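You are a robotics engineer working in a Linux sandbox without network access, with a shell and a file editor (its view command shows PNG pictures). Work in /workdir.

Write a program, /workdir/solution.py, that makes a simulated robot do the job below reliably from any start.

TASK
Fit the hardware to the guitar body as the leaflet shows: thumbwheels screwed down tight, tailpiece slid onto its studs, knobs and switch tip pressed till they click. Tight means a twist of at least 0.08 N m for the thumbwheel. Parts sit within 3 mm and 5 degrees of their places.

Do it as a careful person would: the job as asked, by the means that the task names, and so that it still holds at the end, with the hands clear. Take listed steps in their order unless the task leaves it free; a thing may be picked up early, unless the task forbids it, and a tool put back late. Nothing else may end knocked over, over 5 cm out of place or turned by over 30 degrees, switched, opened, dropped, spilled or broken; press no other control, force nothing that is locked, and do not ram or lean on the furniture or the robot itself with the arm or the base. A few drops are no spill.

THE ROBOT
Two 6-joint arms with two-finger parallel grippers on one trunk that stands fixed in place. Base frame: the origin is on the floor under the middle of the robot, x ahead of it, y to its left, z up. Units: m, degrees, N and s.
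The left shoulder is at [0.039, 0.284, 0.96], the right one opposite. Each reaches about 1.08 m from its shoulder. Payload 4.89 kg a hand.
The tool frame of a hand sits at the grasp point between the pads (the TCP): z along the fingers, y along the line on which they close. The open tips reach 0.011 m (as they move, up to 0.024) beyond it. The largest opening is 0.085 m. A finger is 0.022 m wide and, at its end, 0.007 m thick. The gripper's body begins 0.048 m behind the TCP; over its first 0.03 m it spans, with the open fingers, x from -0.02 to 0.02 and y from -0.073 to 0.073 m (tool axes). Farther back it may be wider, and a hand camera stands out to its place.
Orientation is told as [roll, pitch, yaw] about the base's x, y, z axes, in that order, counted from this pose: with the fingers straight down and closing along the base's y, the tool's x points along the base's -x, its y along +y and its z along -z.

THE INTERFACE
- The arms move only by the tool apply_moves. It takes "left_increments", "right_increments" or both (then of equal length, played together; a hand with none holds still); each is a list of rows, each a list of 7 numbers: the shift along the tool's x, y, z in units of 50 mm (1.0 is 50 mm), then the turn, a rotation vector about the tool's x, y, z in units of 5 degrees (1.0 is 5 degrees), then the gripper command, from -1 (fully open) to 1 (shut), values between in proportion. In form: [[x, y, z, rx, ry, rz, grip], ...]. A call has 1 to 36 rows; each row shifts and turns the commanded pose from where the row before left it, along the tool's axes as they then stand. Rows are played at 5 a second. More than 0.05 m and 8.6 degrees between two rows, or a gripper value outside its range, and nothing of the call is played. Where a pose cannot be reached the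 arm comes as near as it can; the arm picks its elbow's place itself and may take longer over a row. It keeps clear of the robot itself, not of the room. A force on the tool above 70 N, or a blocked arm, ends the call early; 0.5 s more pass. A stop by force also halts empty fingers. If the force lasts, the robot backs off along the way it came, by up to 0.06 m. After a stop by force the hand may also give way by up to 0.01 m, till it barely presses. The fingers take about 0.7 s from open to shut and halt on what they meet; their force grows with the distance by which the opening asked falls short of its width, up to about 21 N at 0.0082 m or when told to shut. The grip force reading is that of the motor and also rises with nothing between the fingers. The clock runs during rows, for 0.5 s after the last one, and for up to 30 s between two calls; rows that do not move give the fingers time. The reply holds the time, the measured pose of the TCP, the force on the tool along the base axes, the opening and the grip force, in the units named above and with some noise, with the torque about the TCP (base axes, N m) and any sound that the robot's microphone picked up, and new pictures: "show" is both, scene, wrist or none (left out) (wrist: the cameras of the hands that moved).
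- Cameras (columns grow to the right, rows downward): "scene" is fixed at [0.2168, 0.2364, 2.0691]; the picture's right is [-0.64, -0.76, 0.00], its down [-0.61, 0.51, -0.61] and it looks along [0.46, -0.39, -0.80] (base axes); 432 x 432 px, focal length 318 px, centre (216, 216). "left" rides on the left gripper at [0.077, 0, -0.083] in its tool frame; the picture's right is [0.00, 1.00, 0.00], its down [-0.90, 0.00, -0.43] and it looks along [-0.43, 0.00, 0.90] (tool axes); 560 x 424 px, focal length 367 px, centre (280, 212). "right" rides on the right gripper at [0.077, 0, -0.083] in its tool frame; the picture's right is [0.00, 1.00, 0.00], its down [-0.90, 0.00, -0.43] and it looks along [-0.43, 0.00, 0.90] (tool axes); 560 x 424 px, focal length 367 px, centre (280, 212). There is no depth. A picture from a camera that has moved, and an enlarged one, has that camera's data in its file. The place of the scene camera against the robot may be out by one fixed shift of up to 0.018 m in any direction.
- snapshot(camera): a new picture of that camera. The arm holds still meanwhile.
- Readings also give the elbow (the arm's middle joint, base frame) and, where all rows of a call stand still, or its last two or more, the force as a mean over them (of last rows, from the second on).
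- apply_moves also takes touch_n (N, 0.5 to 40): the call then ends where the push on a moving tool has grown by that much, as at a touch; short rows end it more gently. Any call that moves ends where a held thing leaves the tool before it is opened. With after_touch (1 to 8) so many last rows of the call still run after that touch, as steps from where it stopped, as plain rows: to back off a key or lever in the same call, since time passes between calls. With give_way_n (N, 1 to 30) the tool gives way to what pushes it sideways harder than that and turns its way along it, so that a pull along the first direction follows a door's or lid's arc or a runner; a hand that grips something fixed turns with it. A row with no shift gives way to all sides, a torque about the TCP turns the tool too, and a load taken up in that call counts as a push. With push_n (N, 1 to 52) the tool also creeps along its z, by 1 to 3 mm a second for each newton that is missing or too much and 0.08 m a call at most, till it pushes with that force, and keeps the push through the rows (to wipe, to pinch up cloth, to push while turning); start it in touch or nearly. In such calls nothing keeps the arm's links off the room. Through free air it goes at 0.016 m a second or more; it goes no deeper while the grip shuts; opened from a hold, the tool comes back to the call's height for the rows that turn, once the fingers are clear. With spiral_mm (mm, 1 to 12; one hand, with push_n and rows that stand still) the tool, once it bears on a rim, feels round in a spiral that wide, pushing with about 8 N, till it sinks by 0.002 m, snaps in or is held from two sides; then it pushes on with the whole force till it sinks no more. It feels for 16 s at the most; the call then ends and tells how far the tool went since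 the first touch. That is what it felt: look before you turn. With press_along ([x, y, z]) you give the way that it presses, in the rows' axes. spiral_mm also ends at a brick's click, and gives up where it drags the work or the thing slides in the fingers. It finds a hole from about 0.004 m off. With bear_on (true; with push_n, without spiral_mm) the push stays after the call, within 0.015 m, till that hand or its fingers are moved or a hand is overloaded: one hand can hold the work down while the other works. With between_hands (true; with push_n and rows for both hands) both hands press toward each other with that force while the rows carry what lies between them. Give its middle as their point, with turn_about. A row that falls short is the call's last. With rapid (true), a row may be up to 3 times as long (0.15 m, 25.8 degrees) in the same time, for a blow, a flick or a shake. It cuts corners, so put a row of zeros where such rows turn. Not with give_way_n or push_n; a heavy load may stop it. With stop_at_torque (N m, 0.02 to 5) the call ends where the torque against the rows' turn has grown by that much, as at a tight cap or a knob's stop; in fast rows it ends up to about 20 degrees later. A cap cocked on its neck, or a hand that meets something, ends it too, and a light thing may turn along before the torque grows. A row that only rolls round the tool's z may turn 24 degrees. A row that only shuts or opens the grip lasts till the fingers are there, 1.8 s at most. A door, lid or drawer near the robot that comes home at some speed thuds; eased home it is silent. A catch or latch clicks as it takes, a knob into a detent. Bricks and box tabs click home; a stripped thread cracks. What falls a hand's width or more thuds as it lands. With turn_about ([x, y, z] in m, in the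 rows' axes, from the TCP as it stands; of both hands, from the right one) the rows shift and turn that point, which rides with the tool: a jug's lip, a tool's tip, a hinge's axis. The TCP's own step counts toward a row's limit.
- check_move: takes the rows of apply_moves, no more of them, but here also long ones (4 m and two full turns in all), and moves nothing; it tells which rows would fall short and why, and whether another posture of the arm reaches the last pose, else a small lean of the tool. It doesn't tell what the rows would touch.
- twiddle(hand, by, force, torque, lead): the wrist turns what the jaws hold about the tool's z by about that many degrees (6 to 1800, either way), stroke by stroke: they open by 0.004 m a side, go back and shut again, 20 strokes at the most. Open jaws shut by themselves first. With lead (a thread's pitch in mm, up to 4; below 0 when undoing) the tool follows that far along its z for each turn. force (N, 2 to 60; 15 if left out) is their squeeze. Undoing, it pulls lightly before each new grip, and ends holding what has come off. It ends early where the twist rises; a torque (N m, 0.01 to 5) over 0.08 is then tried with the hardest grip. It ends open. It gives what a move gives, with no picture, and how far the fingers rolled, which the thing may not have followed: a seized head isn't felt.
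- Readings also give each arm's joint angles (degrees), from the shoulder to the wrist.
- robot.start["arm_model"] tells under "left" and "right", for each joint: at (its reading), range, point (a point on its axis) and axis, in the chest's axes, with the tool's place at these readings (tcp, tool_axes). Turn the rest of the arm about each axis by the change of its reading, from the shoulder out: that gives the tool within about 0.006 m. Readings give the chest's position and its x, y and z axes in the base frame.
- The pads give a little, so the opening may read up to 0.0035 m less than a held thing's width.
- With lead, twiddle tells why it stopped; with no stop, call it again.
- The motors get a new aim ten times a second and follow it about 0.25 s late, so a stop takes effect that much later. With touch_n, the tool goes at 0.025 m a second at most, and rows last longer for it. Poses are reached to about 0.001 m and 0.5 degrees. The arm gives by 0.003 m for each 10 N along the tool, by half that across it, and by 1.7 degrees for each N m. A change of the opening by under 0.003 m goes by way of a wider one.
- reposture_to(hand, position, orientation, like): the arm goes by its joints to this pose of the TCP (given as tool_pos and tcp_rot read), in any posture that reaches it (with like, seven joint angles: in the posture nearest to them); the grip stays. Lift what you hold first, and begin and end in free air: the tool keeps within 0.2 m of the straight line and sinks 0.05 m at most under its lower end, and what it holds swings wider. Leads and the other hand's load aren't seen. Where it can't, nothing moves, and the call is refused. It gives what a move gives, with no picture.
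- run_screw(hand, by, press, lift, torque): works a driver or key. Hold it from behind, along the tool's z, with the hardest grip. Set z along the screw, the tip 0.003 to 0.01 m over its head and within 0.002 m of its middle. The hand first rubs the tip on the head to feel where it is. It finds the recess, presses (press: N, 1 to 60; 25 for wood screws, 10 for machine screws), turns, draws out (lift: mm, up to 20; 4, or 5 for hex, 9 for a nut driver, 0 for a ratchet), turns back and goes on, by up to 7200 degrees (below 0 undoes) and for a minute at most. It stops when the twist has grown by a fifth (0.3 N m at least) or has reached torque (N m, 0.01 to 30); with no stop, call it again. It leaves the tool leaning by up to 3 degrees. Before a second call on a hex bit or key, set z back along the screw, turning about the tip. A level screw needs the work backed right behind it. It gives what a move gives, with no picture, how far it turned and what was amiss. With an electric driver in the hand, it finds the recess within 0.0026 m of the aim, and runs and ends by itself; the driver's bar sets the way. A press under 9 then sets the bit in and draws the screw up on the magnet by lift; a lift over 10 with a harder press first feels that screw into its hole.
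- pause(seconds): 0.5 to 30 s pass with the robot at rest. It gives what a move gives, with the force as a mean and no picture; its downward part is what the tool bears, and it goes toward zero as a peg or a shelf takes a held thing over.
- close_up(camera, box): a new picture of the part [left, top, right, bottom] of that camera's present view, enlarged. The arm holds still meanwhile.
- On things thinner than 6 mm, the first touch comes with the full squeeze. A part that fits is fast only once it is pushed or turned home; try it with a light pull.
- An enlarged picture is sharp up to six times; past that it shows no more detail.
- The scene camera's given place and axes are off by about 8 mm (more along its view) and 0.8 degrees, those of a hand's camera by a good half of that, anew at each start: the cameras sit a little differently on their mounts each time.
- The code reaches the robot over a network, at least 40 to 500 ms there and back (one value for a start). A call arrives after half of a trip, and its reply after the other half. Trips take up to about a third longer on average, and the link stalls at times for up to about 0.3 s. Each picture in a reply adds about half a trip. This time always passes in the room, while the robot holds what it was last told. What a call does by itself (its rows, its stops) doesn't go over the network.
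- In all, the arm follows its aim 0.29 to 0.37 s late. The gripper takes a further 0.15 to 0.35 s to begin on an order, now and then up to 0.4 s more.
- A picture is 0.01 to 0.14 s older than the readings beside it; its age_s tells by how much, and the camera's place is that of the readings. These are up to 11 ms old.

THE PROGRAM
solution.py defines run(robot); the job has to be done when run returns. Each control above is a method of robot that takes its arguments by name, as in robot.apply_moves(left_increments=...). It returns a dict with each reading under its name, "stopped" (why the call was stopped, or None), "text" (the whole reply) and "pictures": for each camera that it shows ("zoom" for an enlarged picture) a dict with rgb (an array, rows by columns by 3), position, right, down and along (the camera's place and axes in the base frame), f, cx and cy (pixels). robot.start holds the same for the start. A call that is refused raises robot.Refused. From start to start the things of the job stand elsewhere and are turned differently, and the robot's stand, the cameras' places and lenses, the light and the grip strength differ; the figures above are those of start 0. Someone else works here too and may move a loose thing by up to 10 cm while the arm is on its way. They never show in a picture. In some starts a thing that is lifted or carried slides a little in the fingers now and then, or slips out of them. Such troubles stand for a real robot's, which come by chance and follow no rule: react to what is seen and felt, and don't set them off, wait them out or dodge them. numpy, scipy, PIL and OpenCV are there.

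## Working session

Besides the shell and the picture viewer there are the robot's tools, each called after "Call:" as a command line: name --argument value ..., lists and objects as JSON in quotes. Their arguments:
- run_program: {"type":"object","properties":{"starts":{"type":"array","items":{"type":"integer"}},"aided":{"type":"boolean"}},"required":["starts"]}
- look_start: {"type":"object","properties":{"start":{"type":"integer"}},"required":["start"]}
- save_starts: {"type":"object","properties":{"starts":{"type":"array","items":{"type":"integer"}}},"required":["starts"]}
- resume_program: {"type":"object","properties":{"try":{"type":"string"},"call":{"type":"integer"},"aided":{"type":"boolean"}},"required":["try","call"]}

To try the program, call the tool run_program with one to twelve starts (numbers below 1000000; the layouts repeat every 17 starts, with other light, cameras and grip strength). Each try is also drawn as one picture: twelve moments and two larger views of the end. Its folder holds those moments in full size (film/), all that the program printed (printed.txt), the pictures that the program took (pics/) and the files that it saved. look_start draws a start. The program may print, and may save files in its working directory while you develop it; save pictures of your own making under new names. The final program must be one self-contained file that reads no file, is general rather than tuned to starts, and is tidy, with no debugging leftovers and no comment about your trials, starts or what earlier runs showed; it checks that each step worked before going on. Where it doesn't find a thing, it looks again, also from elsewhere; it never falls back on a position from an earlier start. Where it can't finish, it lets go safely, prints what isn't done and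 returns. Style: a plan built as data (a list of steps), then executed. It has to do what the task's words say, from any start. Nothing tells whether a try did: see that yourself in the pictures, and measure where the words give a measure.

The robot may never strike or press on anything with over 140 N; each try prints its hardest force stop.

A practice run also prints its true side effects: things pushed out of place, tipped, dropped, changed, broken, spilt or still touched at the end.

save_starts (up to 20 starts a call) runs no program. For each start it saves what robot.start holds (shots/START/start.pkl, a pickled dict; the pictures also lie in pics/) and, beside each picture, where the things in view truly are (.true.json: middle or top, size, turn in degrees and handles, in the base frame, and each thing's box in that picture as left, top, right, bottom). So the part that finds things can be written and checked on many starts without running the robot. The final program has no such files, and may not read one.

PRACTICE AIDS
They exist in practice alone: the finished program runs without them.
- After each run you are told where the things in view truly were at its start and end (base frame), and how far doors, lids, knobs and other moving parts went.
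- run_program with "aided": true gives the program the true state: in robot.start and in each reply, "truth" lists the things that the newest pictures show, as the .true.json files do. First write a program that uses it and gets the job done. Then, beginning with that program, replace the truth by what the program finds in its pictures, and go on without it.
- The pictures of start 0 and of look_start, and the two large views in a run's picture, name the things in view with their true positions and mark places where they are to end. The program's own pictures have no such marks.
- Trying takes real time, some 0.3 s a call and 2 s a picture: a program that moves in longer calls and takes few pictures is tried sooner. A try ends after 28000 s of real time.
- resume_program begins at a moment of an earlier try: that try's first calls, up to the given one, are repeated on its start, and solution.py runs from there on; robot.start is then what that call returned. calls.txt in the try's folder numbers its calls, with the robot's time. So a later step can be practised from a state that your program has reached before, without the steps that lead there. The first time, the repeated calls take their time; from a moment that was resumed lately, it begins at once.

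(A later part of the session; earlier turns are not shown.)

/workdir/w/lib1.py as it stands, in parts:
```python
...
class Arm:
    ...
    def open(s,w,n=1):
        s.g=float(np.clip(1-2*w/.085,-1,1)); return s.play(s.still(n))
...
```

```bash
cd /workdir; for s in 61 59; do echo == $s; f=runs/020_start$s/spy.txt; awk '/===== far thumbwheel/{c++} c==2' $f | grep -v 'look<' | sed 's/screw_down<advance<advance/SD/; s/<screw_down<advance//; s/{.stop_at_torque.: 0.14}/tq/; s/; the commanded.*//' | cut -c1-175 | head -$([ $s = 61 ] && echo 66 || echo 30); done; for d in runs/020*; do echo -n "${d:14} "; grep 'screw_down<advance<advance' $d/spy.txt | awk '{print $4}' | uniq -c | tr '\n' ' '; python - <<E
import re,numpy as np
from scipy.spatial.transform import Rotation as R
o=[]
for l in open('$d/spy.txt'):
    if 'travel<screw_down' in l:
        r=np.array(re.search(r'\] \[(.*?)\]',l)[1].split(','),float); o.append(round(np.degrees(np.arccos(R.from_euler('xyz',r,degrees=True).as_matrix()[2,2]))))
print(o)
E
done
```

```text
== 61
    >> ===== far thumbwheel
#251 778.5 travel<park<travel r n19 [ 479.  -498.8 1032.8] [0.2, -0.2, 0.1] F[-0.8, -0.8, 0.5] T[-0.02, 0.02, -0.01] w28.1  | 
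    >>   best thumbwheel 3 [-110.    35.4   14.2] r[  0.4   0.4 164.9] tilt0 e56 m0.90 a0.76
    >> REVIEW thumbwheel [-110.    35.4   14.2] r[  0.    0.  164.6] tilt0 fast False
#258 798.2 travel l n15 [916.5  14.5 858.1] [-0.1, -32.0, 35.7] F[0.1, 0.3, -0.4] T[-0.02, 0.02, -0.01] w30.8  | 
#259 799.2 line l n1 [915.   15.  837.6] [-0.1, -32.0, 35.7] F[0.8, -0.4, 0.2] T[0.01, -0.01, -0.02] w30.8  | 
#260 800.6 line l n1 [918.1  13.9 824.5] [0.5, -32.1, 35.4] F[0.0, -0.2, -0.2] T[-0.01, 0.0, -0.02] w30.8 {'touch_n': 4} | 
#261 805.1 SD l n16 [920.5  22.  824.2] [-0.3, -32.2, -84.1] F[-6.2, -2.6, -0.3] T[-0.01, 0.11, 0.01] w20.5 tq | 
#262 807.3 open_to l n1 [920.4  22.  824.2] [-0.2, -32.1, -84.2] F[0.3, 0.4, 1.3] T[-0.02, 0.01, -0.02] w31.1  | 
#263 811.2 SD l n15 [920.1  14.8 825.3] [-0.4, -32.1, 36.0] F[-0.8, -0.2, 1.2] T[-0.03, 0.0, 0.01] w31.1  | 
#264 816.2 SD l n16 [920.5  20.3 825. ] [-0.2, -32.2, -84.4] F[-2.8, -8.4, 0.9] T[-0.06, 0.13, 0.03] w20.3 tq | 
#265 818.5 open_to l n1 [920.5  20.3 825. ] [-0.2, -32.2, -84.4] F[0.5, 0.3, -0.6] T[0.04, -0.02, 0.0] w31.3  | 
#266 822.3 SD l n15 [919.6  17.4 824.1] [0.4, -32.1, 35.6] F[0.0, -0.4, 0.4] T[0.06, 0.01, -0.02] w31.3  | 
#267 826.9 SD l n16 [918.9  20.6 823.3] [0.0, -32.2, -84.1] F[-4.8, -7.8, 0.3] T[-0.05, 0.14, 0.02] w20.1 tq | 
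#268 828.8 open_to l n1 [918.9  20.5 823.2] [0.1, -32.2, -84.2] F[-0.2, 0.3, -0.3] T[-0.06, -0.03, 0.01] w31.2  | 
#269 832.6 SD l n15 [918.6  16.8 826.2] [0.2, -32.4, 35.5] F[0.3, -0.2, 0.2] T[0.02, 0.0, 0.02] w31.2  | 
#270 837.3 SD l n16 [919.3  20.8 825.7] [-0.6, -32.2, -84.2] F[-10.6, -6.4, 3.1] T[-0.03, 0.17, 0.0] w20.3 tq | 
#271 839.1 open_to l n1 [919.2  20.8 825.6] [-0.5, -32.2, -84.3] F[-0.2, -0.5, 0.2] T[0.02, 0.0, 0.02] w31.2  | 
#272 842.9 SD l n15 [921.7  17.5 824.2] [-0.1, -32.0, 36.0] F[0.0, -0.4, 0.1] T[0.01, 0.02, -0.04] w31.2  | 
#273 847.6 SD l n16 [919.3  19.5 823.6] [0.0, -32.1, -84.4] F[-5.1, -8.0, 2.2] T[-0.14, 0.19, 0.05] w20.2 tq | 
#274 850.0 open_to l n1 [919.3  19.5 823.6] [0.0, -32.1, -84.4] F[-0.7, 1.0, 0.1] T[-0.01, -0.03, -0.04] w31.2  | 
#275 853.8 SD l n15 [919.1  18.3 826. ] [0.2, -32.2, 35.7] F[-0.2, 0.8, 0.5] T[0.02, 0.03, -0.03] w31.2  | 
#276 855.5 open_to<tighten<screw_down l n1 [919.   18.8 825.8] [0.4, -32.2, 35.6] F[0.0, 2.5, 0.1] T[0.02, -0.01, -0.01] w20.7  | 
#277 856.5 line<tighten<screw_down l n1 [918.9  18.8 825.8] [0.3, -32.3, 32.8] F[2.8, 0.9, -0.3] T[0.06, 0.03, -0.03] w20.7  | 
#278 857.6 line<tighten<screw_down l n1 [918.8  18.8 825.8] [0.2, -32.5, 30.5] F[1.5, 3.5, 2.9] T[0.12, 0.04, 0.02] w20.7  | 
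#279 858.7 line<tighten<screw_down l n1 [919.2  19.  825.9] [0.2, -32.1, 27.5] F[2.3, 3.2, 3.0] T[0.1, -0.09, 0.03] w20.7  | 
#280 859.8 line<tighten<screw_down l n1 [919.1  18.9 825.9] [0.3, -32.2, 25.0] F[9.5, 6.6, 5.2] T[0.14, -0.18, 0.05] w20.7  | 
#281 860.9 line<tighten<screw_down l n1 [918.8  18.8 825.8] [0.3, -32.4, 22.3] F[12.4, 9.5, 5.5] T[0.2, -0.23, -0.03] w20.7  | 
#282 862.0 line<tighten<screw_down l n1 [916.5  17.7 825.6] [0.3, -32.2, 19.9] F[9.0, 13.2, 5.8] T[0.27, -0.22, 0.03] w20.4  | 
#283 863.0 line<tighten<screw_down l n1 [916.4  17.8 825.6] [0.3, -32.2, 17.0] F[3.1, 18.2, 10.4] T[0.4, -0.11, 0.1] w20.4  | 
#284 864.0 line<tighten<screw_down l n1 [916.4  17.9 825.6] [0.3, -31.8, 14.3] F[4.0, 19.1, 10.7] T[0.4, -0.13, 0.05] w20.4  | 
#285 865.1 line<tighten<screw_down l n1 [915.5  16.9 825.3] [-0.2, -32.0, 11.9] F[3.9, 20.1, 13.1] T[0.45, -0.09, 0.1] w20.3  | 
    >>   tighten 0.013
#286 867.4 open_to l n1 [915.5  17.  825.3] [-0.2, -32.0, 11.8] F[-0.2, 0.4, -0.6] T[0.03, 0.01, -0.02] w31.5  | 
#287 868.8 SD l n3 [915.    7.4 821.3] [-0.1, -31.6, 35.0] F[1.9, 8.2, 10.8] T[0.32, 0.0, -0.05] w32.2  | 
#288 870.2 SD l n16 [912.5  11.3 822.3] [0.3, -31.5, 35.1] F[-5.7, 6.6, 3.5] T[0.04, 0.05, 0.07] w20.2 tq | stopped in row 3 (left hand): the torque grew by the amount asked
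#289 872.5 open_to l n1 [912.5  11.3 822.3] [0.2, -31.5, 35.3] F[-0.2, 1.0, 0.1] T[0.02, -0.02, 0.01] w31.5  | 
#290 873.5 SD l n1 [917.7  11.6 822.3] [0.1, -32.0, 35.4] F[-0.6, 0.6, -0.4] T[0.01, -0.01, -0.01] w31.1  | 
#291 874.9 open_to<tighten<screw_down l n1 [916.3  13.7 822.4] [-0.1, -31.9, 35.6] F[-6.9, 6.7, 0.7] T[0.07, 0.06, 0.0] w20.5  | 
#292 876.0 line<tighten<screw_down l n1 [916.1  13.9 822.4] [0.1, -32.2, 32.5] F[-7.4, 3.4, 0.4] T[-0.01, 0.08, 0.04] w20.5  | 
#293 877.0 line<tighten<screw_down l n1 [916.1  14.2 822.4] [-0.1, -31.7, 29.8] F[-7.1, 3.8, -0.3] T[0.07, 0.07, 0.03] w20.5  | 
#294 878.0 line<tighten<screw_down l n1 [916.2  14.2 822.3] [0.1, -31.8, 26.6] F[-10.5, 3.7, -2.6] T[-0.11, 0.1, 0.06] w20.5  | 
#295 879.0 line<tighten<screw_down l n1 [916.1  14.5 822.3] [0.0, -31.9, 23.5] F[-9.0, 2.5, -1.5] T[0.05, 0.18, 0.08] w20.5  | 
#296 880.0 line<tighten<screw_down l n1 [916.9  14.3 822.3] [-0.1, -32.0, 20.6] F[-6.7, 0.4, -5.1] T[0.03, 0.24, 0.0] w20.5  | 
#297 881.1 line<tighten<screw_down l n1 [916.8  14.5 822.3] [-0.2, -32.1, 17.7] F[-2.5, -1.5, -8.5] T[-0.03, 0.08, -0.04] w20.5  | 
#298 882.1 line<tighten<screw_down l n1 [916.8  14.7 822.3] [0.0, -32.1, 14.6] F[-2.2, -5.0, -9.9] T[-0.03, 0.11, 0.02] w20.5  | 
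#299 883.1 line<tighten<screw_down l n1 [916.6  17.9 822.6] [-0.3, -31.8, 11.9] F[-0.1, -3.9, -13.3] T[-0.02, 0.05, -0.07] w20.5  | 
    >>   tighten 0.007
#300 885.4 open_to l n1 [916.6  18.  822.7] [-0.2, -31.7, 11.9] F[0.7, -1.1, 0.3] T[-0.01, -0.02, 0.01] w31.0  | 
#301 886.8 SD l n3 [916.   14.3 832.1] [-0.4, -32.4, 35.5] F[0.2, 0.6, -0.5] T[0.02, -0.03, 0.01] w31.0  | 
#302 891.2 SD l n16 [920.6  24.2 830.8] [-0.9, -31.9, -83.8] F[-14.9, 3.1, 14.4] T[0.02, 0.36, -0.05] w20.5 tq | 
#303 893.5 open_to l n1 [920.5  24.2 830.8] [-0.8, -32.0, -83.8] F[-0.3, 0.0, -0.3] T[0.03, 0.0, -0.01] w31.5  | 
#304 897.3 SD l n15 [920.1  13.8 821.5] [-0.4, -33.0, 36.1] F[-0.3, 3.0, 5.4] T[0.14, 0.06, -0.04] w32.2  | 
#305 903.1 SD l n16 [920.8  22.4 822.2] [-0.2, -31.9, -83.9] F[-2.5, -2.3, 2.0] T[0.02, 0.01, 0.07] w20.3 tq | 
#306 904.6 open_to l n1 [921.3  23.7 821.8] [-0.2, -32.0, -84.4] F[-0.8, -0.5, 1.0] T[-0.06, -0.02, -0.04] w31.1  | 
#307 908.4 SD l n15 [917.   14.1 824.7] [0.2, -32.0, 35.8] F[-0.6, 0.1, -0.3] T[0.0, 0.0, 0.0] w31.1  | 
#308 910.0 open_to<tighten<screw_down l n1 [916.6  14.9 824.4] [0.5, -32.1, 35.7] F[-2.4, 1.8, 0.0] T[0.06, 0.01, -0.02] w20.1  | 
#309 911.1 line<tighten<screw_down l n1 [916.4  15.1 824.4] [0.3, -32.1, 33.3] F[-4.5, 4.9, 1.1] T[0.17, 0.05, 0.05] w20.1  | 
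#310 912.2 line<tighten<screw_down l n1 [916.3  15.4 824.4] [0.3, -32.2, 30.3] F[-1.9, 2.5, 0.5] T[0.06, -0.02, 0.0] w20.1  | 
#311 913.2 line<tighten<screw_down l n1 [916.4  15.5 824.4] [0.3, -31.8, 27.8] F[-4.6, 4.6, 1.0] T[0.07, 0.02, 0.05] w20.1  | 
#312 914.2 line<tighten<screw_down l n1 [916.3  15.8 824.4] [0.3, -31.7, 24.7] F[-7.1, 4.4, 1.8] T[0.15, 0.1, 0.07] w20.1  | 
#313 915.3 line<tighten<screw_down l n1 [916.1  16.  824.4] [0.3, -32.0, 22.5] F[-6.8, 3.9, 0.9] T[0.09, 0.19, 0.06] w20.1  | 
#314 916.3 line<tighten<screw_down l n1 [916.   16.4 824.3] [0.4, -32.1, 19.5] F[-8.3, 7.0, 2.9] T[0.14, 0.2, 0.07] w20.1  | 
#315 917.3 line<tighten<screw_down l n1 [916.   16.6 824.3] [0.3, -32.0, 17.2] F[-10.6, 9.7, 3.3] T[0.37, 0.17, 0.1] w20.1  | 
#316 918.3 line<tighten<screw_down l n1 [916.8  16.1 824.2] [0.0, -31.9, 14.4] F[-9.4, 9.7, 3.5] T[0.31, 0.15, 0.09] w20.1  | 
#317 919.4 line<tighten<screw_down l n1 [916.6  16.3 824.1] [0.1, -32.4, 11.4] F[-7.2, 7.0, 3.5] T[0.14, 0.19, 0.07] w20.1  | 
== 59
    >> ===== far thumbwheel
#269 892.9 travel<park<travel r n19 [ 477.6 -501.1 1029.6] [-0.1, 0.2, 0.1] F[-0.1, -0.2, 0.3] T[0.0, -0.01, 0.0] w28.1  | 
    >>   best thumbwheel 3 [-109.9   36.9   13.8] r[ -0.3   0.5 179.9] tilt0 e58 m0.93 a0.74
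    >> REVIEW thumbwheel [-109.9   36.9   13.8] r[   0.    -0.  -179.9] tilt0 fast False
#276 911.9 travel l n6 [870.4  67.4 859.6] [0.0, -0.2, 139.3] F[0.3, 0.3, 0.0] T[-0.03, -0.02, 0.0] w31.1  | 
#277 913.1 line l n1 [872.3  67.4 838.1] [0.0, -0.2, 139.8] F[-0.4, -0.4, 0.5] T[-0.02, 0.01, 0.04] w31.1  | 
#278 914.7 line l n1 [871.8  66.8 823. ] [0.0, 0.4, 139.8] F[-0.6, 0.2, -0.1] T[0.0, -0.03, -0.01] w31.1 {'touch_n': 4} | 
#279 920.9 SD l n24 [872.   67.6 822.2] [-0.1, 0.3, -44.5] F[-4.1, 0.7, -0.2] T[0.11, 0.01, 0.03] w20.4 tq | 
#280 922.8 open_to l n1 [872.   67.6 822.1] [0.0, 0.3, -44.7] F[0.0, 0.8, -0.2] T[0.01, 0.02, 0.0] w31.4  | 
#281 928.4 SD l n23 [874.1  67.4 825.9] [-0.2, 0.1, 140.2] F[0.1, 1.7, -0.1] T[-0.03, -0.01, 0.0] w31.4  | 
#282 934.8 SD l n24 [870.9  69.  825.2] [-0.4, 0.1, -44.2] F[-5.7, 3.8, 5.8] T[0.08, 0.12, 0.02] w20.3 tq | 
#283 936.8 open_to l n1 [870.9  69.1 825.2] [-0.3, 0.1, -44.2] F[0.1, -0.1, 0.3] T[-0.05, 0.03, -0.01] w31.5  | 
#284 942.4 SD l n23 [872.4  65.8 821.3] [-0.2, 0.1, 139.5] F[-0.5, -0.4, -0.3] T[0.0, -0.01, 0.01] w31.5  | 
#285 948.8 SD l n24 [871.3  68.3 821.5] [-0.2, 0.2, -44.2] F[-3.8, 4.0, -5.4] T[0.16, -0.01, 0.0] w20.5 tq | 
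#286 950.8 open_to l n1 [871.3  68.3 821.5] [-0.1, 0.2, -44.4] F[-0.2, 0.7, -0.4] T[0.01, -0.01, 0.0] w31.3  | 
#287 956.3 SD l n23 [874.2  65.8 825.4] [0.0, 0.1, 139.9] F[-0.1, 0.3, 0.4] T[0.0, -0.01, -0.02] w31.3  | 
#288 962.7 SD l n24 [870.2  69.6 825.3] [-0.1, 0.2, -44.3] F[-5.1, 4.8, 0.9] T[0.06, 0.08, 0.0] w20.5 tq | 
#289 964.9 open_to l n1 [870.2  69.6 825.3] [-0.1, 0.2, -44.5] F[0.1, -0.3, -0.3] T[-0.01, -0.01, 0.03] w30.9  | 
#290 970.5 SD l n23 [872.2  65.1 824. ] [-0.1, 0.3, 139.8] F[0.2, 0.3, 0.4] T[-0.03, 0.0, -0.03] w30.9  | 
#291 976.7 SD l n24 [871.   69.  823.8] [-0.2, 0.3, -44.3] F[-8.6, 3.2, 4.5] T[0.12, 0.16, 0.05] w20.5 tq | 
#292 978.7 open_to l n1 [871.   68.9 823.8] [-0.2, 0.3, -44.3] F[-0.1, -0.2, 0.2] T[-0.01, -0.03, 0.02] w30.8  | 
#293 984.2 SD l n23 [873.7  65.5 824. ] [-0.2, 0.4, 139.7] F[-0.5, 0.5, -0.6] T[0.01, -0.04, 0.0] w30.8  | 
#294 990.4 SD l n24 [870.5  69.3 823.5] [-0.1, 0.3, -44.2] F[-4.3, 3.9, 1.3] T[0.15, 0.07, 0.02] w20.6 tq | 
#295 992.6 open_to l n1 [870.5  69.3 823.5] [0.0, 0.3, -44.2] F[0.9, -0.1, -0.8] T[-0.04, 0.02, 0.03] w30.4  | 
#296 998.2 SD l n23 [874.   66.1 823.5] [-0.1, 0.2, 139.8] F[0.1, 0.5, -0.1] T[0.03, 0.0, 0.01] w30.6  | 
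#297 1004.5 SD l n24 [870.   69.6 822.9] [-0.3, 0.4, -44.3] F[-6.4, 5.7, -0.6] T[0.17, 0.07, 0.01] w20.9 tq | 
#298 1006.5 open_to l n1 [869.9  69.6 822.9] [-0.3, 0.4, -44.4] F[0.1, 0.0, -0.4] T[-0.04, -0.01, -0.01] w31.5  | 
#299 1012.1 SD l n23 [873.9  64.8 824.5] [-0.1, 0.5, 139.7] F[-0.1, -0.5, -0.2] T[0.03, 0.01, 0.02] w31.5  | 
#300 1018.5 SD l n24 [870.6  69.5 823.8] [0.1, 0.5, -44.3] F[-6.1, 7.9, 3.6] T[0.17, 0.14, 0.05] w20.4 tq | 
#301 1020.5 open_to l n1 [870.5  69.5 823.9] [0.1, 0.5, -44.3] F[-0.3, 0.5, -0.3] T[0.02, 0.0, 0.01] w31.1  | 
54      48 l [4, 0, 4, 0]
55      62 l [4, 0, 32]
56      48 l [0, 4, 0]
57      48 l [4, 0, 5, 0]
59      48 l [0, 0]
60      54 l [4, 0, 8]
61      69 l [4, 0, 32]
64      48 l [0, 0]
65      67 l [0, 16]
66      60 r [0, 24]
67      60 l [4, 0, 8]
```

```bash
cd /workdir; ls; ls src w; wc -l src/*; cp -r src w/src_v4; cat w/build.sh
```

```text
__pycache__
pics
runs
shots
solution.py
src
start0
w
src:
a_geometry.py
b_models.py
c_fit.py
d_search.py
e_arm.py
f_plan.py
g_bench.py
h_handling.py
i_job.py

w:
a.png
a.txt
b.txt
build.sh
c0_0.pkl
c0_1.pkl
c0_10.pkl
c0_11.pkl
c0_12.pkl
c0_13.pkl
c0_14.pkl
c0_15.pkl
c0_16.pkl
c0_2.pkl
c0_3.pkl
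c0_4.pkl
c0_5.pkl
c0_6.pkl
c0_7.pkl
c0_8.pkl
c0_9.pkl
c1.py
c2.py
c3.py
c4.py
c5.py
c6.py
c7.py
cal0.pkl
cal1.pkl
cal10.pkl
cal11.pkl
cal12.pkl
cal13.pkl
cal14.pkl
cal15.pkl
cal16.pkl
cal2.pkl
cal3.pkl
cal4.pkl
cal5.pkl
cal6.pkl
cal7.pkl
cal8.pkl
cal9.pkl
cand0.pkl
cand1.pkl
cand10.pkl
cand11.pkl
cand12.pkl
cand13.pkl
cand14.pkl
cand15.pkl
cand16.pkl
cand2.pkl
cand3.pkl
cand4.pkl
cand5.pkl
cand6.pkl
cand7.pkl
cand8.pkl
cand9.pkl
cases.pkl
cases.py
data.py
dev.py
dev2.py
dim.py
drop.py
e1.py
e2.py
e3.py
e4.py
e5.py
ed.py
ev.pkl
fix.pkl
g1.py
g2.py
g3.py
g4.py
g5.py
g6.pkl
g6.py
g7.pkl
g7.py
g8.py
g9.py
gt0.pkl
gt1.pkl
gt10.pkl
gt11.pkl
gt12.pkl
gt13.pkl
gt14.pkl
gt15.pkl
gt16.pkl
gt2.pkl
gt3.pkl
gt4.pkl
gt5.pkl
gt6.pkl
gt7.pkl
gt8.pkl
gt9.pkl
k1.py
lib0.py
lib1.py
m1.py
o1.txt
o2.txt
off.py
p1.py
p19.pkl
p2.py
parts.py
q1.png
q1.py
q10.py
q11.py
q12.py
q13.py
q14.py
q15.py
q2.png
q2.py
q2_36.png
q2_45.png
q3.png
q3.py
q4.png
q4.py
q5.png
q5.py
q6.py
q7.py
q8.py
q9.py
s2.py
s3.png
s3.py
scenes0.png
scenes1.png
sheet.py
sp.py
src_v1
src_v2
src_v3
st.py
sum.py
t1.py
t2.py
t3.py
t4.py
t5.py
t6.py
v.png
v0.png
v1.png
v1.py
v2.png
v3.png
vis.py
x1.py
x2.py
  158 src/a_geometry.py
  147 src/b_models.py
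  159 src/c_fit.py
  265 src/d_search.py
  137 src/e_arm.py
  132 src/f_plan.py
  238 src/g_bench.py
  353 src/h_handling.py
  261 src/i_job.py
 1850 total
#!/bin/bash
# usage: build.sh [extra files]; "final" builds without hooks
cd /workdir
if [ "$1" = final ]; then cat src/*.py > solution.py; else cat src/*.py w/dev.py w/dev2.py "$@" > solution.py; fi
python -m py_compile solution.py && wc -l solution.py
```

```bash
cd /workdir; cat src/a_geometry.py src/b_models.py
```

```text
"""Fit the hardware to the guitar body in the order that the leaflet shows.

Every thing is found by fitting a model of its edges to pictures from the hand
cameras.  A part is gripped, turned upright and regripped where needed, brought
to its place, put in by feel, and checked by eye before the next step begins.

Lengths are in metres; the outlines of things are given in millimetres.
A pose is a 4 x 4 matrix in the base frame.
"""
from contextlib import suppress
from dataclasses import dataclass, field
from functools import lru_cache
from itertools import chain, permutations, product, zip_longest

import cv2
import numpy as np
from numpy.lib.stride_tricks import sliding_window_view
from scipy.spatial import ConvexHull, cKDTree
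from scipy.spatial.transform import Rotation

MM = 1e-3
X, Y, Z = np.eye(3)
inv = np.linalg.inv
norm = np.linalg.norm


class Trouble(Exception):
    """A step did not go as it should."""


class Stuck(Exception):
    """There is no way to go on."""


# ---------------------------------------------------------------- geometry

def unit(v):
    v = np.asarray(v, float)
    return v / np.maximum(norm(v, axis=-1, keepdims=True), 1e-12)


def dot(a, b):
    return (a * b).sum(-1)


def angle(a, b):
    return np.degrees(np.arccos(np.clip(dot(unit(a), unit(b)), -1, 1)))


def frame(axes=np.eye(3), origin=(0, 0, 0)):
    pose = np.eye(4)
    pose[:3, :3], pose[:3, 3] = axes, origin
    return pose


def shift(*origin):
    return frame(origin=np.ravel(origin))


def twist(motion):
    """The pose that turns by motion[:3] (a rotation vector) and shifts by motion[3:]."""
    return frame(cv2.Rodrigues(np.array(motion[:3], float))[0], motion[3:])


def turn(axis, degrees):
    return twist([*unit(axis) * np.radians(degrees), 0, 0, 0])


def turn_about(point, axis, degrees):
    return shift(point) @ turn(axis, degrees) @ shift(-point)


def rotvec(pose):
    return Rotation.from_matrix(pose[..., :3, :3]).as_rotvec()


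def apply(pose, points):
    """Points moved by a pose, or by each of a stack of poses."""
    moved = np.atleast_2d(points) @ pose[..., :3, :3].swapaxes(-1, -2) + pose[..., None, :3, 3]
    return moved[..., 0, :] if np.ndim(points) == 1 else moved


def ring(radius, z, x=0, y=0, count=32):
    a = np.arange(count) * 2 * np.pi / count
    return np.c_[x + radius * np.cos(a), y + radius * np.sin(a), np.full(count, z)]


def rect(width, length, z, x=0, y=0):
    return np.array([[x + a * width / 2, y + b * length / 2, z] for a, b in ((1, 1), (-1, 1), (-1, -1), (1, -1))])


def box(width, length, bottom, top, x=0, y=0):
    return np.vstack([rect(width, length, z, x, y) for z in (bottom, top)])


def lathe(profile, x=0, y=0, count=32):
    return np.vstack([ring(radius, z, x, y, count) for radius, z in profile])


def prism(outline, bottom, top):
    return np.array([[x, y, z] for z in (bottom, top) for x, y in outline], float)


def lattice(xs, ys, zs):
    return np.array(list(product(xs, ys, zs)), float)


class Shape:
    """Convex solids and flat markings, kept as points along their edges.

    A point of a long straight edge tells less about the shape: its salience is lower.
    Where the solids are only pieces of a seamless whole, the marks are its only edges."""

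    def __init__(self, solids=(), marks=(), spacing=1.5, seamless=False):
        self.solids, self.planes, edges = [s * MM for s in solids], [], []
        for k, corners in enumerate(solids):
            hull = ConvexHull(corners)
            normals = hull.equations[:, :3]
            self.planes.append(np.unique(hull.equations.round(5), axis=0) * [1, 1, 1, MM])
            for i, neighbours in enumerate(hull.neighbors):
                for opposite, j in enumerate(neighbours):
                    bend = normals[i] @ normals[j]
                    if j > i and bend < 0.9995 and not seamless:
                        a, b = corners[np.delete(hull.simplices[i], opposite)]
                        edges.append((a, b, normals[i], normals[j], bend > 0.9, k))
        for line in marks:
            facing = unit(np.cross(line[1] - line[0], line[2] - line[1]))
            edges += [(a, b, facing, facing, False, -1) for a, b in zip(line, np.roll(line, -1, 0))]
        rows = []
        for a, b, first, second, smooth, owner in edges:
            count = max(1, round(norm(b - a) / spacing))
            rows += [np.r_[(a + (b - a) * (i + 0.5) / count) * MM, unit(b - a), first, second,
                           smooth, owner, norm(b - a) / count, norm(b - a)] for i in range(count)]
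        rows = np.array(rows)
        self.points, self.tangents, self.first, self.second = np.split(rows[:, :12], 4, 1)
        self.smooth, self.owner, self.length = rows[:, 12] > 0, rows[:, 13], rows[:, 14]
        self.salience = np.minimum(2 / np.sqrt(rows[:, 15]), 1)
        self.corners = np.vstack([*solids, *marks]) * MM

    def hides(self, points, eye, owner=None, grow=0.0):
        """Which of the points lie behind a solid, as seen from the eye."""
        hidden = np.zeros(len(points), bool)
        for k, planes in enumerate(self.planes):
            near = points @ planes[:, :3].T + planes[:, 3] - grow
            far = planes[:, :3] @ eye + planes[:, 3] - grow
            with np.errstate(divide="ignore", invalid="ignore"):
                crossing = near / (near - far)
            enter = np.where(near > 0, np.where(far < near, crossing, np.inf), 0).max(1)
            leave = np.where((far > 0) & (far > near), crossing, 1).min(1)
            hidden |= (enter < leave) if owner is None else (enter < leave) & (owner != k)
        return hidden

    def visible(self, eye):
        """The indices of the edge points that show; a smooth edge shows only as an outline."""
        sight = unit(eye - self.points)
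        a, b = dot(sight, self.first) > 0, dot(sight, self.second) > 0
        i = np.flatnonzero(np.where(self.smooth, a != b, a | b))
        return i[~self.hides(self.points[i] + sight[i] * 0.3 * MM, eye, self.owner[i], -0.1 * MM)]


# ------------------------------------------------------------------ models
# The guitar's frame: origin on its top in the middle cavity, x toward the neck.

POSTS = ((-110, -37), (-110, 37))
STUDS = ((-160, -41), (-160, 41))
POTS = ((-127, -105), (-192, -98))
SWITCH = (68, 90)
CAVITIES = (-48, 0, 48)
HOLLOW_Z, BOARD_Z, TABLE_Z, TABLE_FRONT = -14, -42, -56, -264
FLANKS = ([(-267, -44), (-262, -75), (-248, -112), (-235, -127), (-217, -140), (-192, -150), (-165, -153), (-140, -151),
           (-117, -145), (-96, -135), (-60, -110), (-38, -104), (8, -121), (40, -127), (72, -127), (97, -121),
           (112, -112), (124, -99), (139, -75), (146, -55), (147, -44)],
          [(-266, 44), (-261, 72), (-252, 103), (-237, 125), (-210, 145), (-182, 153), (-158, 154), (-140, 152),
           (-121, 146), (-96, 135), (-60, 113), (-35, 104), (16, 120), (58, 128), (84, 128), (108, 121),
           (124, 111), (135, 100), (148, 78), (152, 60), (150, 44)])


def guitar_fittings():
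    solids = []
    for x, y in POSTS:
        solids += [lathe(p, x, y, 24) for p in ([(5.9, 0), (5.9, 3.8)], [(2.8, 3.8), (2.8, 20.7), (1.8, 21.7)])]
    for x, y in STUDS:
        solids += [lathe(p, x, y, 24) for p in ([(7, 0), (7, 1.9), (6, 2.9)], [(3, 2.9), (3, 10.8)],
                                                [(6.3, 10.8), (6.3, 12.8), (5.8, 13.3)])]
    solids += [lathe([(2.9, 3.1), (2.9, 13.5), (1.7, 14.7)], x, y, 24) for x, y in POTS]
    solids += [lathe(p, *SWITCH, 24) for p in ([(16.1, 0), (16.1, 1.2)], [(5.5, 1.2), (5.5, 7.1)],
                                               [(2, 7.1), (2, 16.4), (1, 17.4)])]
    return Shape(solids, [rect(31.6, 87.6, 0, x) for x in CAVITIES], 2)


def guitar_body():
    """The body, in convex pieces that leave the cavities and the neck's pocket hollow."""
    solids = [box(212, 89, BOARD_Z, HOLLOW_Z, 42), *(box(68, 17, BOARD_Z, 0, 114, y) for y in (-36.5, 36.5))]
    solids += [box(b - a, 89, BOARD_Z, 0, (a + b) / 2) for a, b in ((-267, -63.8), (-32.2, -15.8), (15.8, 32.2), (63.8, 80))]
    for flank, piece in product(FLANKS, (slice(0, 11), slice(10, 12), slice(11, None))):
        outline = flank[piece]
        solids.append(prism([*outline, (outline[0][0] - 0.2, flank[0][1]), (outline[-1][0], flank[0][1])], BOARD_Z, 0))
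    rim = prism([*FLANKS[0], *FLANKS[1][::-1]], BOARD_Z, 0).reshape(2, -1, 3)
    hollows = [rect(31.4, 87.4, HOLLOW_Z, x) for x in CAVITIES] + [rect(67.5, 55.6, z, 114) for z in (HOLLOW_Z, 0)]
    return Shape(solids, [*rim, *hollows], 4, seamless=True)


def kit_board():
    rests = [box(8, 38, BOARD_Z, BOARD_Z + 7, x, -6) for x in (223, 273)]
    pegs = [lathe([(6, BOARD_Z), (6, BOARD_Z + 8)], x, -180, 16) for x in (213, 283)]
    return Shape([box(789, 372, TABLE_Z, BOARD_Z, -52, -28.5), *rests, *pegs], [rect(782, 365, BOARD_Z, -52, -28.5)], 4)


FITTINGS, BODY, BOARD = guitar_fittings(), guitar_body(), kit_board()
TABLE = Shape(marks=[rect(1600, 1000, TABLE_Z, -50, TABLE_FRONT + 500)], spacing=20)
LEAFLET = Shape([np.vstack([rect(640, 170, TABLE_Z, -70, 250), rect(640, 60, 215, -70, 305)])], spacing=50)


class Kind:
    """A sort of part.  Its origin is the middle of the block that the fingers may hold;
    z is up and y is its length.  yaws are the turns about z that leave it the same;
    enough is the evidence that it takes to believe that one is there."""

    def __init__(self, name, block, enough, solids, marks, yaws):
        down = np.array([0, 0, block[2] / 2])
        self.shape = Shape([s - down for s in solids], [m - down for m in marks], 1.5 if block[1] > 30 else 1)
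        self.name, self.half, self.enough, self.yaws = name, np.array(block) * MM / 2, enough, yaws
        self.round = len(yaws) > 2
        self.radius = norm(self.shape.corners, axis=1).max()


def tailpiece_solids():
    solids = [np.vstack([rect(13.3, 59, 0), box(16.8, 62.4, 1.7, 13.3), rect(13.4, 59, 15)])]
    for end in (-1, 1):
        for outline in ([(-8.8, 31), (-8.8, 52), (-3.6, 52), (-3.6, 31)],
                        [(-3.6, 52), (8.8, 52), (8.8, 46.7), (5, 44.6), (-3.6, 44.6)],
                        [(-3.6, 31), (8.8, 31), (8.8, 35.3), (5, 37.4), (-3.6, 37.4)]):
            solids.append(prism([(x, end * y) for x, y in outline], 2.2, 7.5))
    return solids


STRINGS = np.arange(-25, 26, 10)
ANY_YAW = tuple(range(0, 360, 15))
WHEEL = Kind("thumbwheel", (21, 21, 7), 24, [lathe([(10.6, 0), (10.6, 7)])], [ring(3.4, 7), ring(3.4, 0)[::-1]], ANY_YAW)
BRIDGE = Kind("bridge", (14.8, 88, 10), 36,
              [box(14.6, 91.6, 0, 10)]
              + [np.array([(x, y + end, z) for end in (-3.9, 3.9) for x, z in ((-3.8, 10), (3.8, 10), (0, 13.1))])
                 for y in STRINGS],
              [r for y in (-37, 37) for r in (ring(3.7, 10, 0, y, 20), ring(3.7, 0, 0, y, 20)[::-1])], (0, 180))
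TAILPIECE = Kind("tailpiece", (18, 62, 15), 34, tailpiece_solids(),
                 [apply(turn(Y, -90), ring(1.85, 8.4, 6.2, y, 10)) for y in STRINGS], (0,))
PICKUP = Kind("pickup", (30, 82, 26), 34,
              [np.vstack([rect(26.2, 82.2, 0), rect(30, 86, 3), rect(28.9, 84.9, 24.9), rect(25.6, 81.6, 26.3)])],
              [ring(2.6, 26.3, 0, y, 12) for y in STRINGS], (0, 180))
KNOB = Kind("knob", (21, 21, 19.3), 22, [lathe([(10.5, 0), (10.5, 17.7), (8.4, 19.3)])], [ring(4.2, 0)[::-1]], ANY_YAW)
TIP = Kind("switch tip", (12, 12, 18), 18, [lathe([(6, 0), (6, 16.2), (4, 18)])], [ring(3, 0)[::-1]], ANY_YAW)


# -------------------------------------------------------------------- hand

CAMERA = np.array([0.077, 0, -0.083])
SIGHT = unit([-0.43, 0, 0.9])
WIDE = 0.085


def tip_depth(opening):
    """How far the fingertips reach beyond the TCP."""
    return np.interp(opening / MM, (21, 30, 50, 70, 85), (24, 23.5, 21, 16.5, 11)) * MM


def in_pad(x, z, inset=0.0):
    """Whether points, given across the finger and from its tip, lie on the rounded pad."""
    return np.hypot(np.maximum(np.abs(x) - 6 * MM, 0), np.maximum(z + 5 * MM, 0)) <= 5.05 * MM - inset


PAD = lattice(np.arange(-11, 11.1, 0.5), [0], np.arange(-37, 0.1, 0.5)) * MM
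PAD = PAD[in_pad(PAD[:, 0], PAD[:, 2])]


@lru_cache(None)
def finger_points(opening, held):
    """Points on the ends of both fingers, all the way from an opening to the width held (mm)."""
    outline = [(0, 0), (3, 0), (6, 0), (8.5, -0.7), (10.3, -2.5)] + [(11, -z) for z in range(5, 38, 4)]
    pad = [(side * x, y, z) for x, z in outline for side in (1, -1)
           for y in np.linspace(held / 2, opening / 2 + 7, 5)]
    back = lattice((-8, -3, 3, 8), [opening / 2 + 12.5], range(-39, -6, 4))
    one = np.vstack([pad, back]) * MM + tip_depth(held * MM) * Z
    return np.vstack([one, one * [1, -1, 1]])


@lru_cache(None)
def hand_points(opening):
    """Points on the rest of the hand and the wrist, at an opening (mm)."""
    y, tip = opening / 2, tip_depth(opening * MM) / MM
    link = [(y - 2, tip - 38), (y + 16, tip - 38), (y + 32, tip - 47), (y / 2 + 57, tip - 72), (69, tip - 98)]
    points = [(x, side * y, z) for y, z in link for x in (-17, -6, 6, 17) for side in (1, -1)]
    points = np.vstack([points, lattice((-20, 0, 20), range(-30, 31, 15), [-48]),
                        lathe([(40, z) for z in range(-290, -100, 17)], count=16),
                        lattice((-56, -43), (-18, -6, 6, 18), (-124, -105, -86)),
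                        [(x, y, z) for x, z in ((53, -115), (68, -97), (82, -91), (95, -85), (105, -108))
                         for y in (-16, -5, 5, 16)]])
    return points * MM


def hand_outlines(opening):
    """The convex pieces of the fingers, which hide things from the hand's own camera."""
    y, tip = opening / MM / 2, tip_depth(opening) / MM
    pieces = [lattice((-11, 11), (y, y + 7), (tip, tip - 38)), lattice((-8, 8), (y + 7, y + 13), (tip - 7, tip - 40)),
              np.vstack([lattice((-17, 17), (y - 3, y + 17), [tip - 38]), lattice((-17, 17), (y - 3, y + 33), (tip - 47, -65))])]
    return [piece * [1, side, 1] * MM for piece in pieces for side in (1, -1)]
```

```bash
cd /workdir; cat src/e_arm.py src/f_plan.py
```

```text
# --------------------------------------------------------------------- arm

DOWN = frame(np.diag([-1.0, 1.0, -1.0]))


def between(start, end, step=0.04, degrees=8.0):
    """Poses along the straight way from one pose to another, without the first."""
    spin, way = rotvec(inv(start) @ end), end[:3, 3] - start[:3, 3]
    count = max(1, int(np.ceil(max(norm(way) / step, np.degrees(norm(spin)) / degrees))))
    return [shift(way * s) @ start @ twist([*spin * s, 0, 0, 0]) for s in np.arange(1, count + 1) / count]


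class Arm:
    """One arm: its readings, its reach, its motion and its camera."""

    WRIST, FOREARM, ASIDE, STRETCH = 0.242, 0.1, 0.134, 0.80

    def __init__(self, robot, side):
        self.robot, self.side, self.sign = robot, side, 1 if side == "left" else -1
        self.base = np.add(robot.start["chest position"], robot.start["arm_model"][side]["point"][0])
        self.home = shift(0.48, 0.5 * self.sign, 1.03) @ DOWN
        self.camera, self.asked, self.load, self.clicks = Camera(), WIDE, None, 0
        self.read(robot.start)

    def read(self, reply):
        side = self.side
        axes = Rotation.from_euler("xyz", reply[side + "_tcp_rot"], degrees=True).as_matrix()
        self.pose = frame(axes, reply[side + "_tool_pos"]) @ DOWN
        self.force, self.torque = np.array(reply[side + "_contact_force"]), np.array(reply[side + "_wrist_torque"])
        self.opening, self.stopped = reply[side + "_width"], reply["stopped"]
        self.clicks += any(line.startswith("heard") and ("snap" in line or "click" in line) for line in reply["text"].split("\n"))

    @property
    def empty(self):
        """Whether the fingers have shut on nothing."""
        return self.opening < 3 * MM

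    # Reach.

    def wrist_axes(self, wrist, fingers):
        """The elbow's axis, and the axis from the forearm to the wrist."""
        out = wrist - self.base
        pan = np.arctan2(out[..., 1], out[..., 0]) + self.sign * np.arcsin(
            self.ASIDE / np.maximum(norm(out[..., :2], axis=-1), self.ASIDE))
        hinge = np.stack([-np.sin(pan), np.cos(pan), 0 * pan], -1)
        return hinge, unit(np.cross(fingers, hinge))

    def posture(self, poses):
        """The forearm's end, the wrist's roll and how near the wrist is to lining up with the elbow."""
        fingers = poses[..., :3, 2]
        wrist = poses[..., :3, 3] - self.WRIST * fingers
        hinge, ahead = self.wrist_axes(wrist, fingers)
        roll = np.arctan2(dot(ahead, poses[..., :3, 1]), -dot(ahead, poses[..., :3, 0]))
        return wrist - self.FOREARM * ahead + self.sign * self.ASIDE * hinge, roll, np.abs(dot(fingers, hinge))

    def reaches(self, poses, spare=0):
        """Which poses are within reach, with so many millimetres of stretch and degrees of roll to spare."""
        forearm, roll, lined_up = self.posture(np.asarray(poses))
        stretch = norm(forearm - self.base, axis=-1)
        return ((stretch < self.STRETCH - spare * MM) & (stretch > 0.3)
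                & (np.abs(roll) < np.radians(168 - spare)) & (lined_up < 0.87))

    def effort(self, poses):
        """How far the wrist has to roll and lean to get to these poses."""
        rolls = self.posture(poses)[1] - self.posture(self.pose)[1]
        return 0.5 * np.abs(rolls) + angle(poses[:, :3, 2], self.pose[:3, 2]) / 100

    def swing(self, start, end):
        """Poses from start to end that keep the wrist within its reach and its roll."""
        ends = np.array([start, end])
        wrists, rolls = ends[:, :3, 3] - self.WRIST * ends[:, :3, 2], self.posture(ends)[1]
        rows = max(norm(np.diff(wrists, axis=0)) / 0.04, norm(start[:3, 3] - end[:3, 3]) / 0.04,
                   np.hypot(np.degrees(np.ptp(rolls)), angle(*ends[:, :3, 2])) / 7.5, 1)
        poses = []
        for s in np.linspace(0, 1, int(np.ceil(rows)) + 1)[1:]:
            mix = np.array([1 - s, s])
            fingers, wrist, roll = unit(mix @ ends[:, :3, 2]), mix @ wrists, mix @ rolls
            ahead = self.wrist_axes(wrist, fingers)[1]
            x = -np.cos(roll) * ahead - np.sin(roll) * np.cross(fingers, ahead)
            origin = [*(wrist + self.WRIST * fingers)[:2], mix @ ends[:, 2, 3]]
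            poses.append(frame(np.c_[x, np.cross(fingers, x), fingers], origin))
        return poses

    # Motion.

    def play(self, poses, openings=None, **options):
        """Follow the poses, one a row, counting from the measured pose.  Returns why it stopped early, or None.

        A load that has left the fingers is a trouble."""
        rows, last = [], self.pose
        for pose, opening in zip(poses, openings or [self.asked] * len(poses)):
            for step in between(last, pose, 0.048, 8.5):
                move, last = inv(last) @ step, step
                grip = np.clip(1 - 2 * opening / WIDE, -1, 1)
                rows.append([float(v) for v in np.round([*move[:3, 3] / 0.05, *np.degrees(rotvec(move)) / 5, grip], 6)])
            self.asked = opening
        for first in range(0, len(rows), 36):
            self.read(self.robot.apply_moves(**{self.side + "_increments": rows[first:first + 36]}, **options))
            if self.load and self.empty:
                raise Trouble(f"the {self.load.part.kind.name} slipped out")
            if self.stopped:
                break
        return self.stopped

    def line(self, pose, step=0.04, **options):
        return self.play(between(self.pose, pose, step), **options)

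    def move(self, way, step=0.04, **options):
        return self.line(shift(way) @ self.pose, step, **options)

    def rest(self, rows=2, **options):
        return self.play([self.pose] * rows, **options)

    def open_to(self, opening):
        self.play([self.pose], [opening])

    def press(self, way, force, **options):
        """Creep along a way until the tool pushes with that force."""
        self.rest(3, push_n=force, press_along=[float(v) for v in way @ self.pose[:3, :3]], **options)

    def photograph(self, target=None, size=0.0):
        """A view from the hand's camera, enlarged to a field of this size round the target."""
        if target is None:
            picture = self.robot.snapshot(camera=self.side)["pictures"][self.side]
        else:
            whole = self.robot.start["pictures"][self.side]
            extent = np.array(whole["rgb"].shape[1::-1])
            local = apply(inv(self.pose), target) - CAMERA
            scale = whole["f"] / (local @ SIGHT)
            half = extent / 2 * np.clip(size * scale / extent[1], 1 / 6, 1)
            middle = np.array([local[1], local @ np.cross(SIGHT, Y)]) * scale + [whole["cx"], whole["cy"]]
            middle = np.clip(middle, half, extent - half)
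            corners = [float(v) for v in (*middle - half, *middle + half)]
            picture = self.robot.close_up(camera=self.side, box=corners)["pictures"]["zoom"]
        return View(picture, self.camera, self.pose, self.opening)


# ------------------------------------------------------------------ relief

class Relief:
    """The height of what stands on the table, on a grid of millimetres."""

    def __init__(self, guitar, parts):
        self.guitar, self.parts, self.corner = guitar, parts, guitar[:2, 3] - (0.5, 0.8)
        self.height = np.full((1000, 1600), guitar[2, 3] + TABLE_Z * MM, np.float32)
        for shape in (FITTINGS, BODY, BOARD, LEAFLET):
            self.add(shape, guitar)
        for part in parts:
            self.add(part.kind.shape, part.pose)
        self.inner = cv2.erode(self.height, np.ones((3, 3)))
        self.tight = cv2.dilate(self.height, cv2.getStructuringElement(cv2.MORPH_ELLIPSE, (3, 3)))
        self.loose = cv2.dilate(self.height, np.ones((11, 11)))
        self.wide = cv2.dilate(np.minimum(self.height, np.float32(guitar[2, 3] + 0.03)), np.ones((61, 61)))

    def add(self, shape, pose):
        for corners, planes in zip(shape.solids, shape.planes):
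            cells = self.cells(apply(pose, corners))
            window = tuple(slice(c.min(), c.max() + 1) for c in cells)
            x, y = (g * MM + c for g, c in zip(np.ogrid[window], self.corner))
            top, bottom = np.inf, -np.inf
            for a, b, c, d in planes @ inv(pose):
                level = -(a * x + b * y + d) / (c if abs(c) > 1e-6 else 1e-6)
                top, bottom = (np.minimum(top, level), bottom) if c > -1e-6 else (top, np.maximum(bottom, level))
            self.height[window] = np.maximum(self.height[window], np.where(top >= bottom, top, 0))

    def cells(self, points):
        return tuple(np.rint((points[..., k] - self.corner[k]) / MM).astype(int).clip(0, size - 1)
                     for k, size in enumerate(self.height.shape))

    def gaps(self, points, layer):
        """How high the points are over a layer of the relief."""
        return points[..., 2] - layer[self.cells(points)]

    def gap(self, points, layer):
        return self.gaps(points, layer).min(-1)

    def admits(self, arm, tools, opening, held, spare=0):
        """Which of the tool poses the arm reaches without touching anything."""
        tools = np.reshape(tools, (-1, 4, 4))
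        good = arm.reaches(tools, spare)
        opening, held = round(opening / MM), round(held / MM)
        for points, layer, margin in ((hand_points(opening), self.loose, 7 * MM),
                                      (finger_points(opening, held), self.tight, 1.2 * MM)):
            good[good] = self.gap(apply(tools[good], points), layer) > margin
        forearm = arm.posture(tools[good])[0][:, None] + np.vstack([ring(0.05, -0.04, count=12), [0, 0, -0.065]])
        good[good] = self.gap(forearm, self.loose) > 0.01
        return good


# ------------------------------------------------------------------ grasps

@dataclass
class Grasp:
    """The tool's pose in a part's frame, the width held, the opening on the way in, and how poor a hold it is.

    With a cant (degrees), the fingers come down rolled about the part's length, and it rolls to them as they shut."""
    tool: np.ndarray
    width: float
    opening: float
    cost: float = 0.0
    cant: float = 0.0

    @property
    def tip(self):
        return apply(self.tool, (tip_depth(self.width) - 3 * MM) * Z)

    @property
    def entry(self):
        return turn_about(self.tip, Y, self.cant) @ self.tool if self.cant else self.tool

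    def contact(self, pose):
        """The point between the fingertips and the line on which they close, on a part at this pose."""
        return apply(pose, self.tip), (pose @ self.tool)[:3, 1]


def closing_lines(kind, top):
    """The lines of a part's frame along which the fingers can close on it from that face."""
    if not kind.round:
        lines = (X, Y) if kind is TAILPIECE and top[2] > 0 else (X, Z)
        return [sign * line for line in lines if not line @ top for sign in (1, -1)]
    if top[2]:
        return [turn(Z, yaw)[:3, 0] for yaw in ANY_YAW]
    return [sign * line for line in (np.cross(top, Z), Z) for sign in (1, -1)]


@lru_cache(None)
def pad_places(length, height):
    """Where the fingertip may lie on a side of that half length and half height (mm):
    (lean, along, up, bite, cost).  A round part touches the pad along a line."""
    bites = [bite for bite in (4, 5.5, 7, 8.5, 10, 13) if bite < 2 * height + 2] if height else (3, 4.5, 6, 7.5, 9)
    offsets = [o for o in (0, -8, 8, -14, 14, -20, 20, -28, 28) if abs(o) <= length - 10] if length > 15 else (0, -4, 4, -7, 7)
    inner, places = in_pad(PAD[:, 0], PAD[:, 2], 1.2 * MM), []
    for lean in (0, 8, -8, 16, -16, 24, -24, 32, -32, 40, -40, 45, -45, 50, -50):
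        pad = apply(turn(Y, 180 - lean), PAD)[:, ::2] / MM
        for bite, offset in product(bites, offsets):
            rise = height - bite - pad[:, 1].min()
            level = inner & (np.abs(pad[:, 1] + rise) <= height + 0.3)
            along = offset - pad[level, 0].mean()
            touch = pad[level & (np.abs(pad[:, 0] + along) <= length + 0.3)]
            if len(touch) > 3 and norm(touch.std(0)) > 0.9:
                depth = height - rise - touch[:, 1].min() + 1.2 if height else bite
                cost = (lean / 30) ** 2 + 5 / depth + 2 / norm(touch.std(0)) + abs(offset) / min(length + 8, 20)
                places.append((lean, along * MM, rise * MM, bite, cost))
    return places


@lru_cache(16)
def grasps(kind, face):
    """The ways to hold a part from one of its faces, best first."""
    found, top = [], np.array(face)
    for closing in closing_lines(kind, top):
        along = np.cross(closing, top)
        length, height, half = (np.abs(v) @ kind.half for v in (along, top, closing))
        entries = [(7, 0, 0), (3, 0, 0.6)]
        if kind.round and closing[2]:
            length, height, half, entries = 0.6 * kind.half[0], kind.half[0], kind.half[2], [(7, 0, 1), (3, 0, 1.6)]
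        elif kind.round:
            length, height, half = abs(along[2]) * kind.half[2], abs(top[2]) * kind.half[2], kind.half[0]
        elif along[1]:
            entries += [(1.8, 0, 3)] + [(3 + abs(cant) / 8, cant, 1.5 + abs(cant) / 10) for cant in (8, -8, 16, -16, 24, -24)]
        between_ears = kind is TAILPIECE and closing[1]
        for lean, x, z, bite, cost in pad_places(round(length / MM, 2), round(height / MM, 2)):
            tool = frame(np.c_[along, closing, top]) @ shift(x, 0, z) @ turn(Y, 180 - lean) @ shift(-tip_depth(2 * half) * Z)
            found += [Grasp(tool, 2 * half, 2 * (half + room * MM), cost + extra + bool(between_ears), cant)
                      for room, cant, extra in entries
                      if 3.5 + half / MM * np.sin(np.radians(abs(cant))) < bite + kind.round < (6 if between_ears else 15)]
    return sorted(found, key=lambda grasp: grasp.cost)
```

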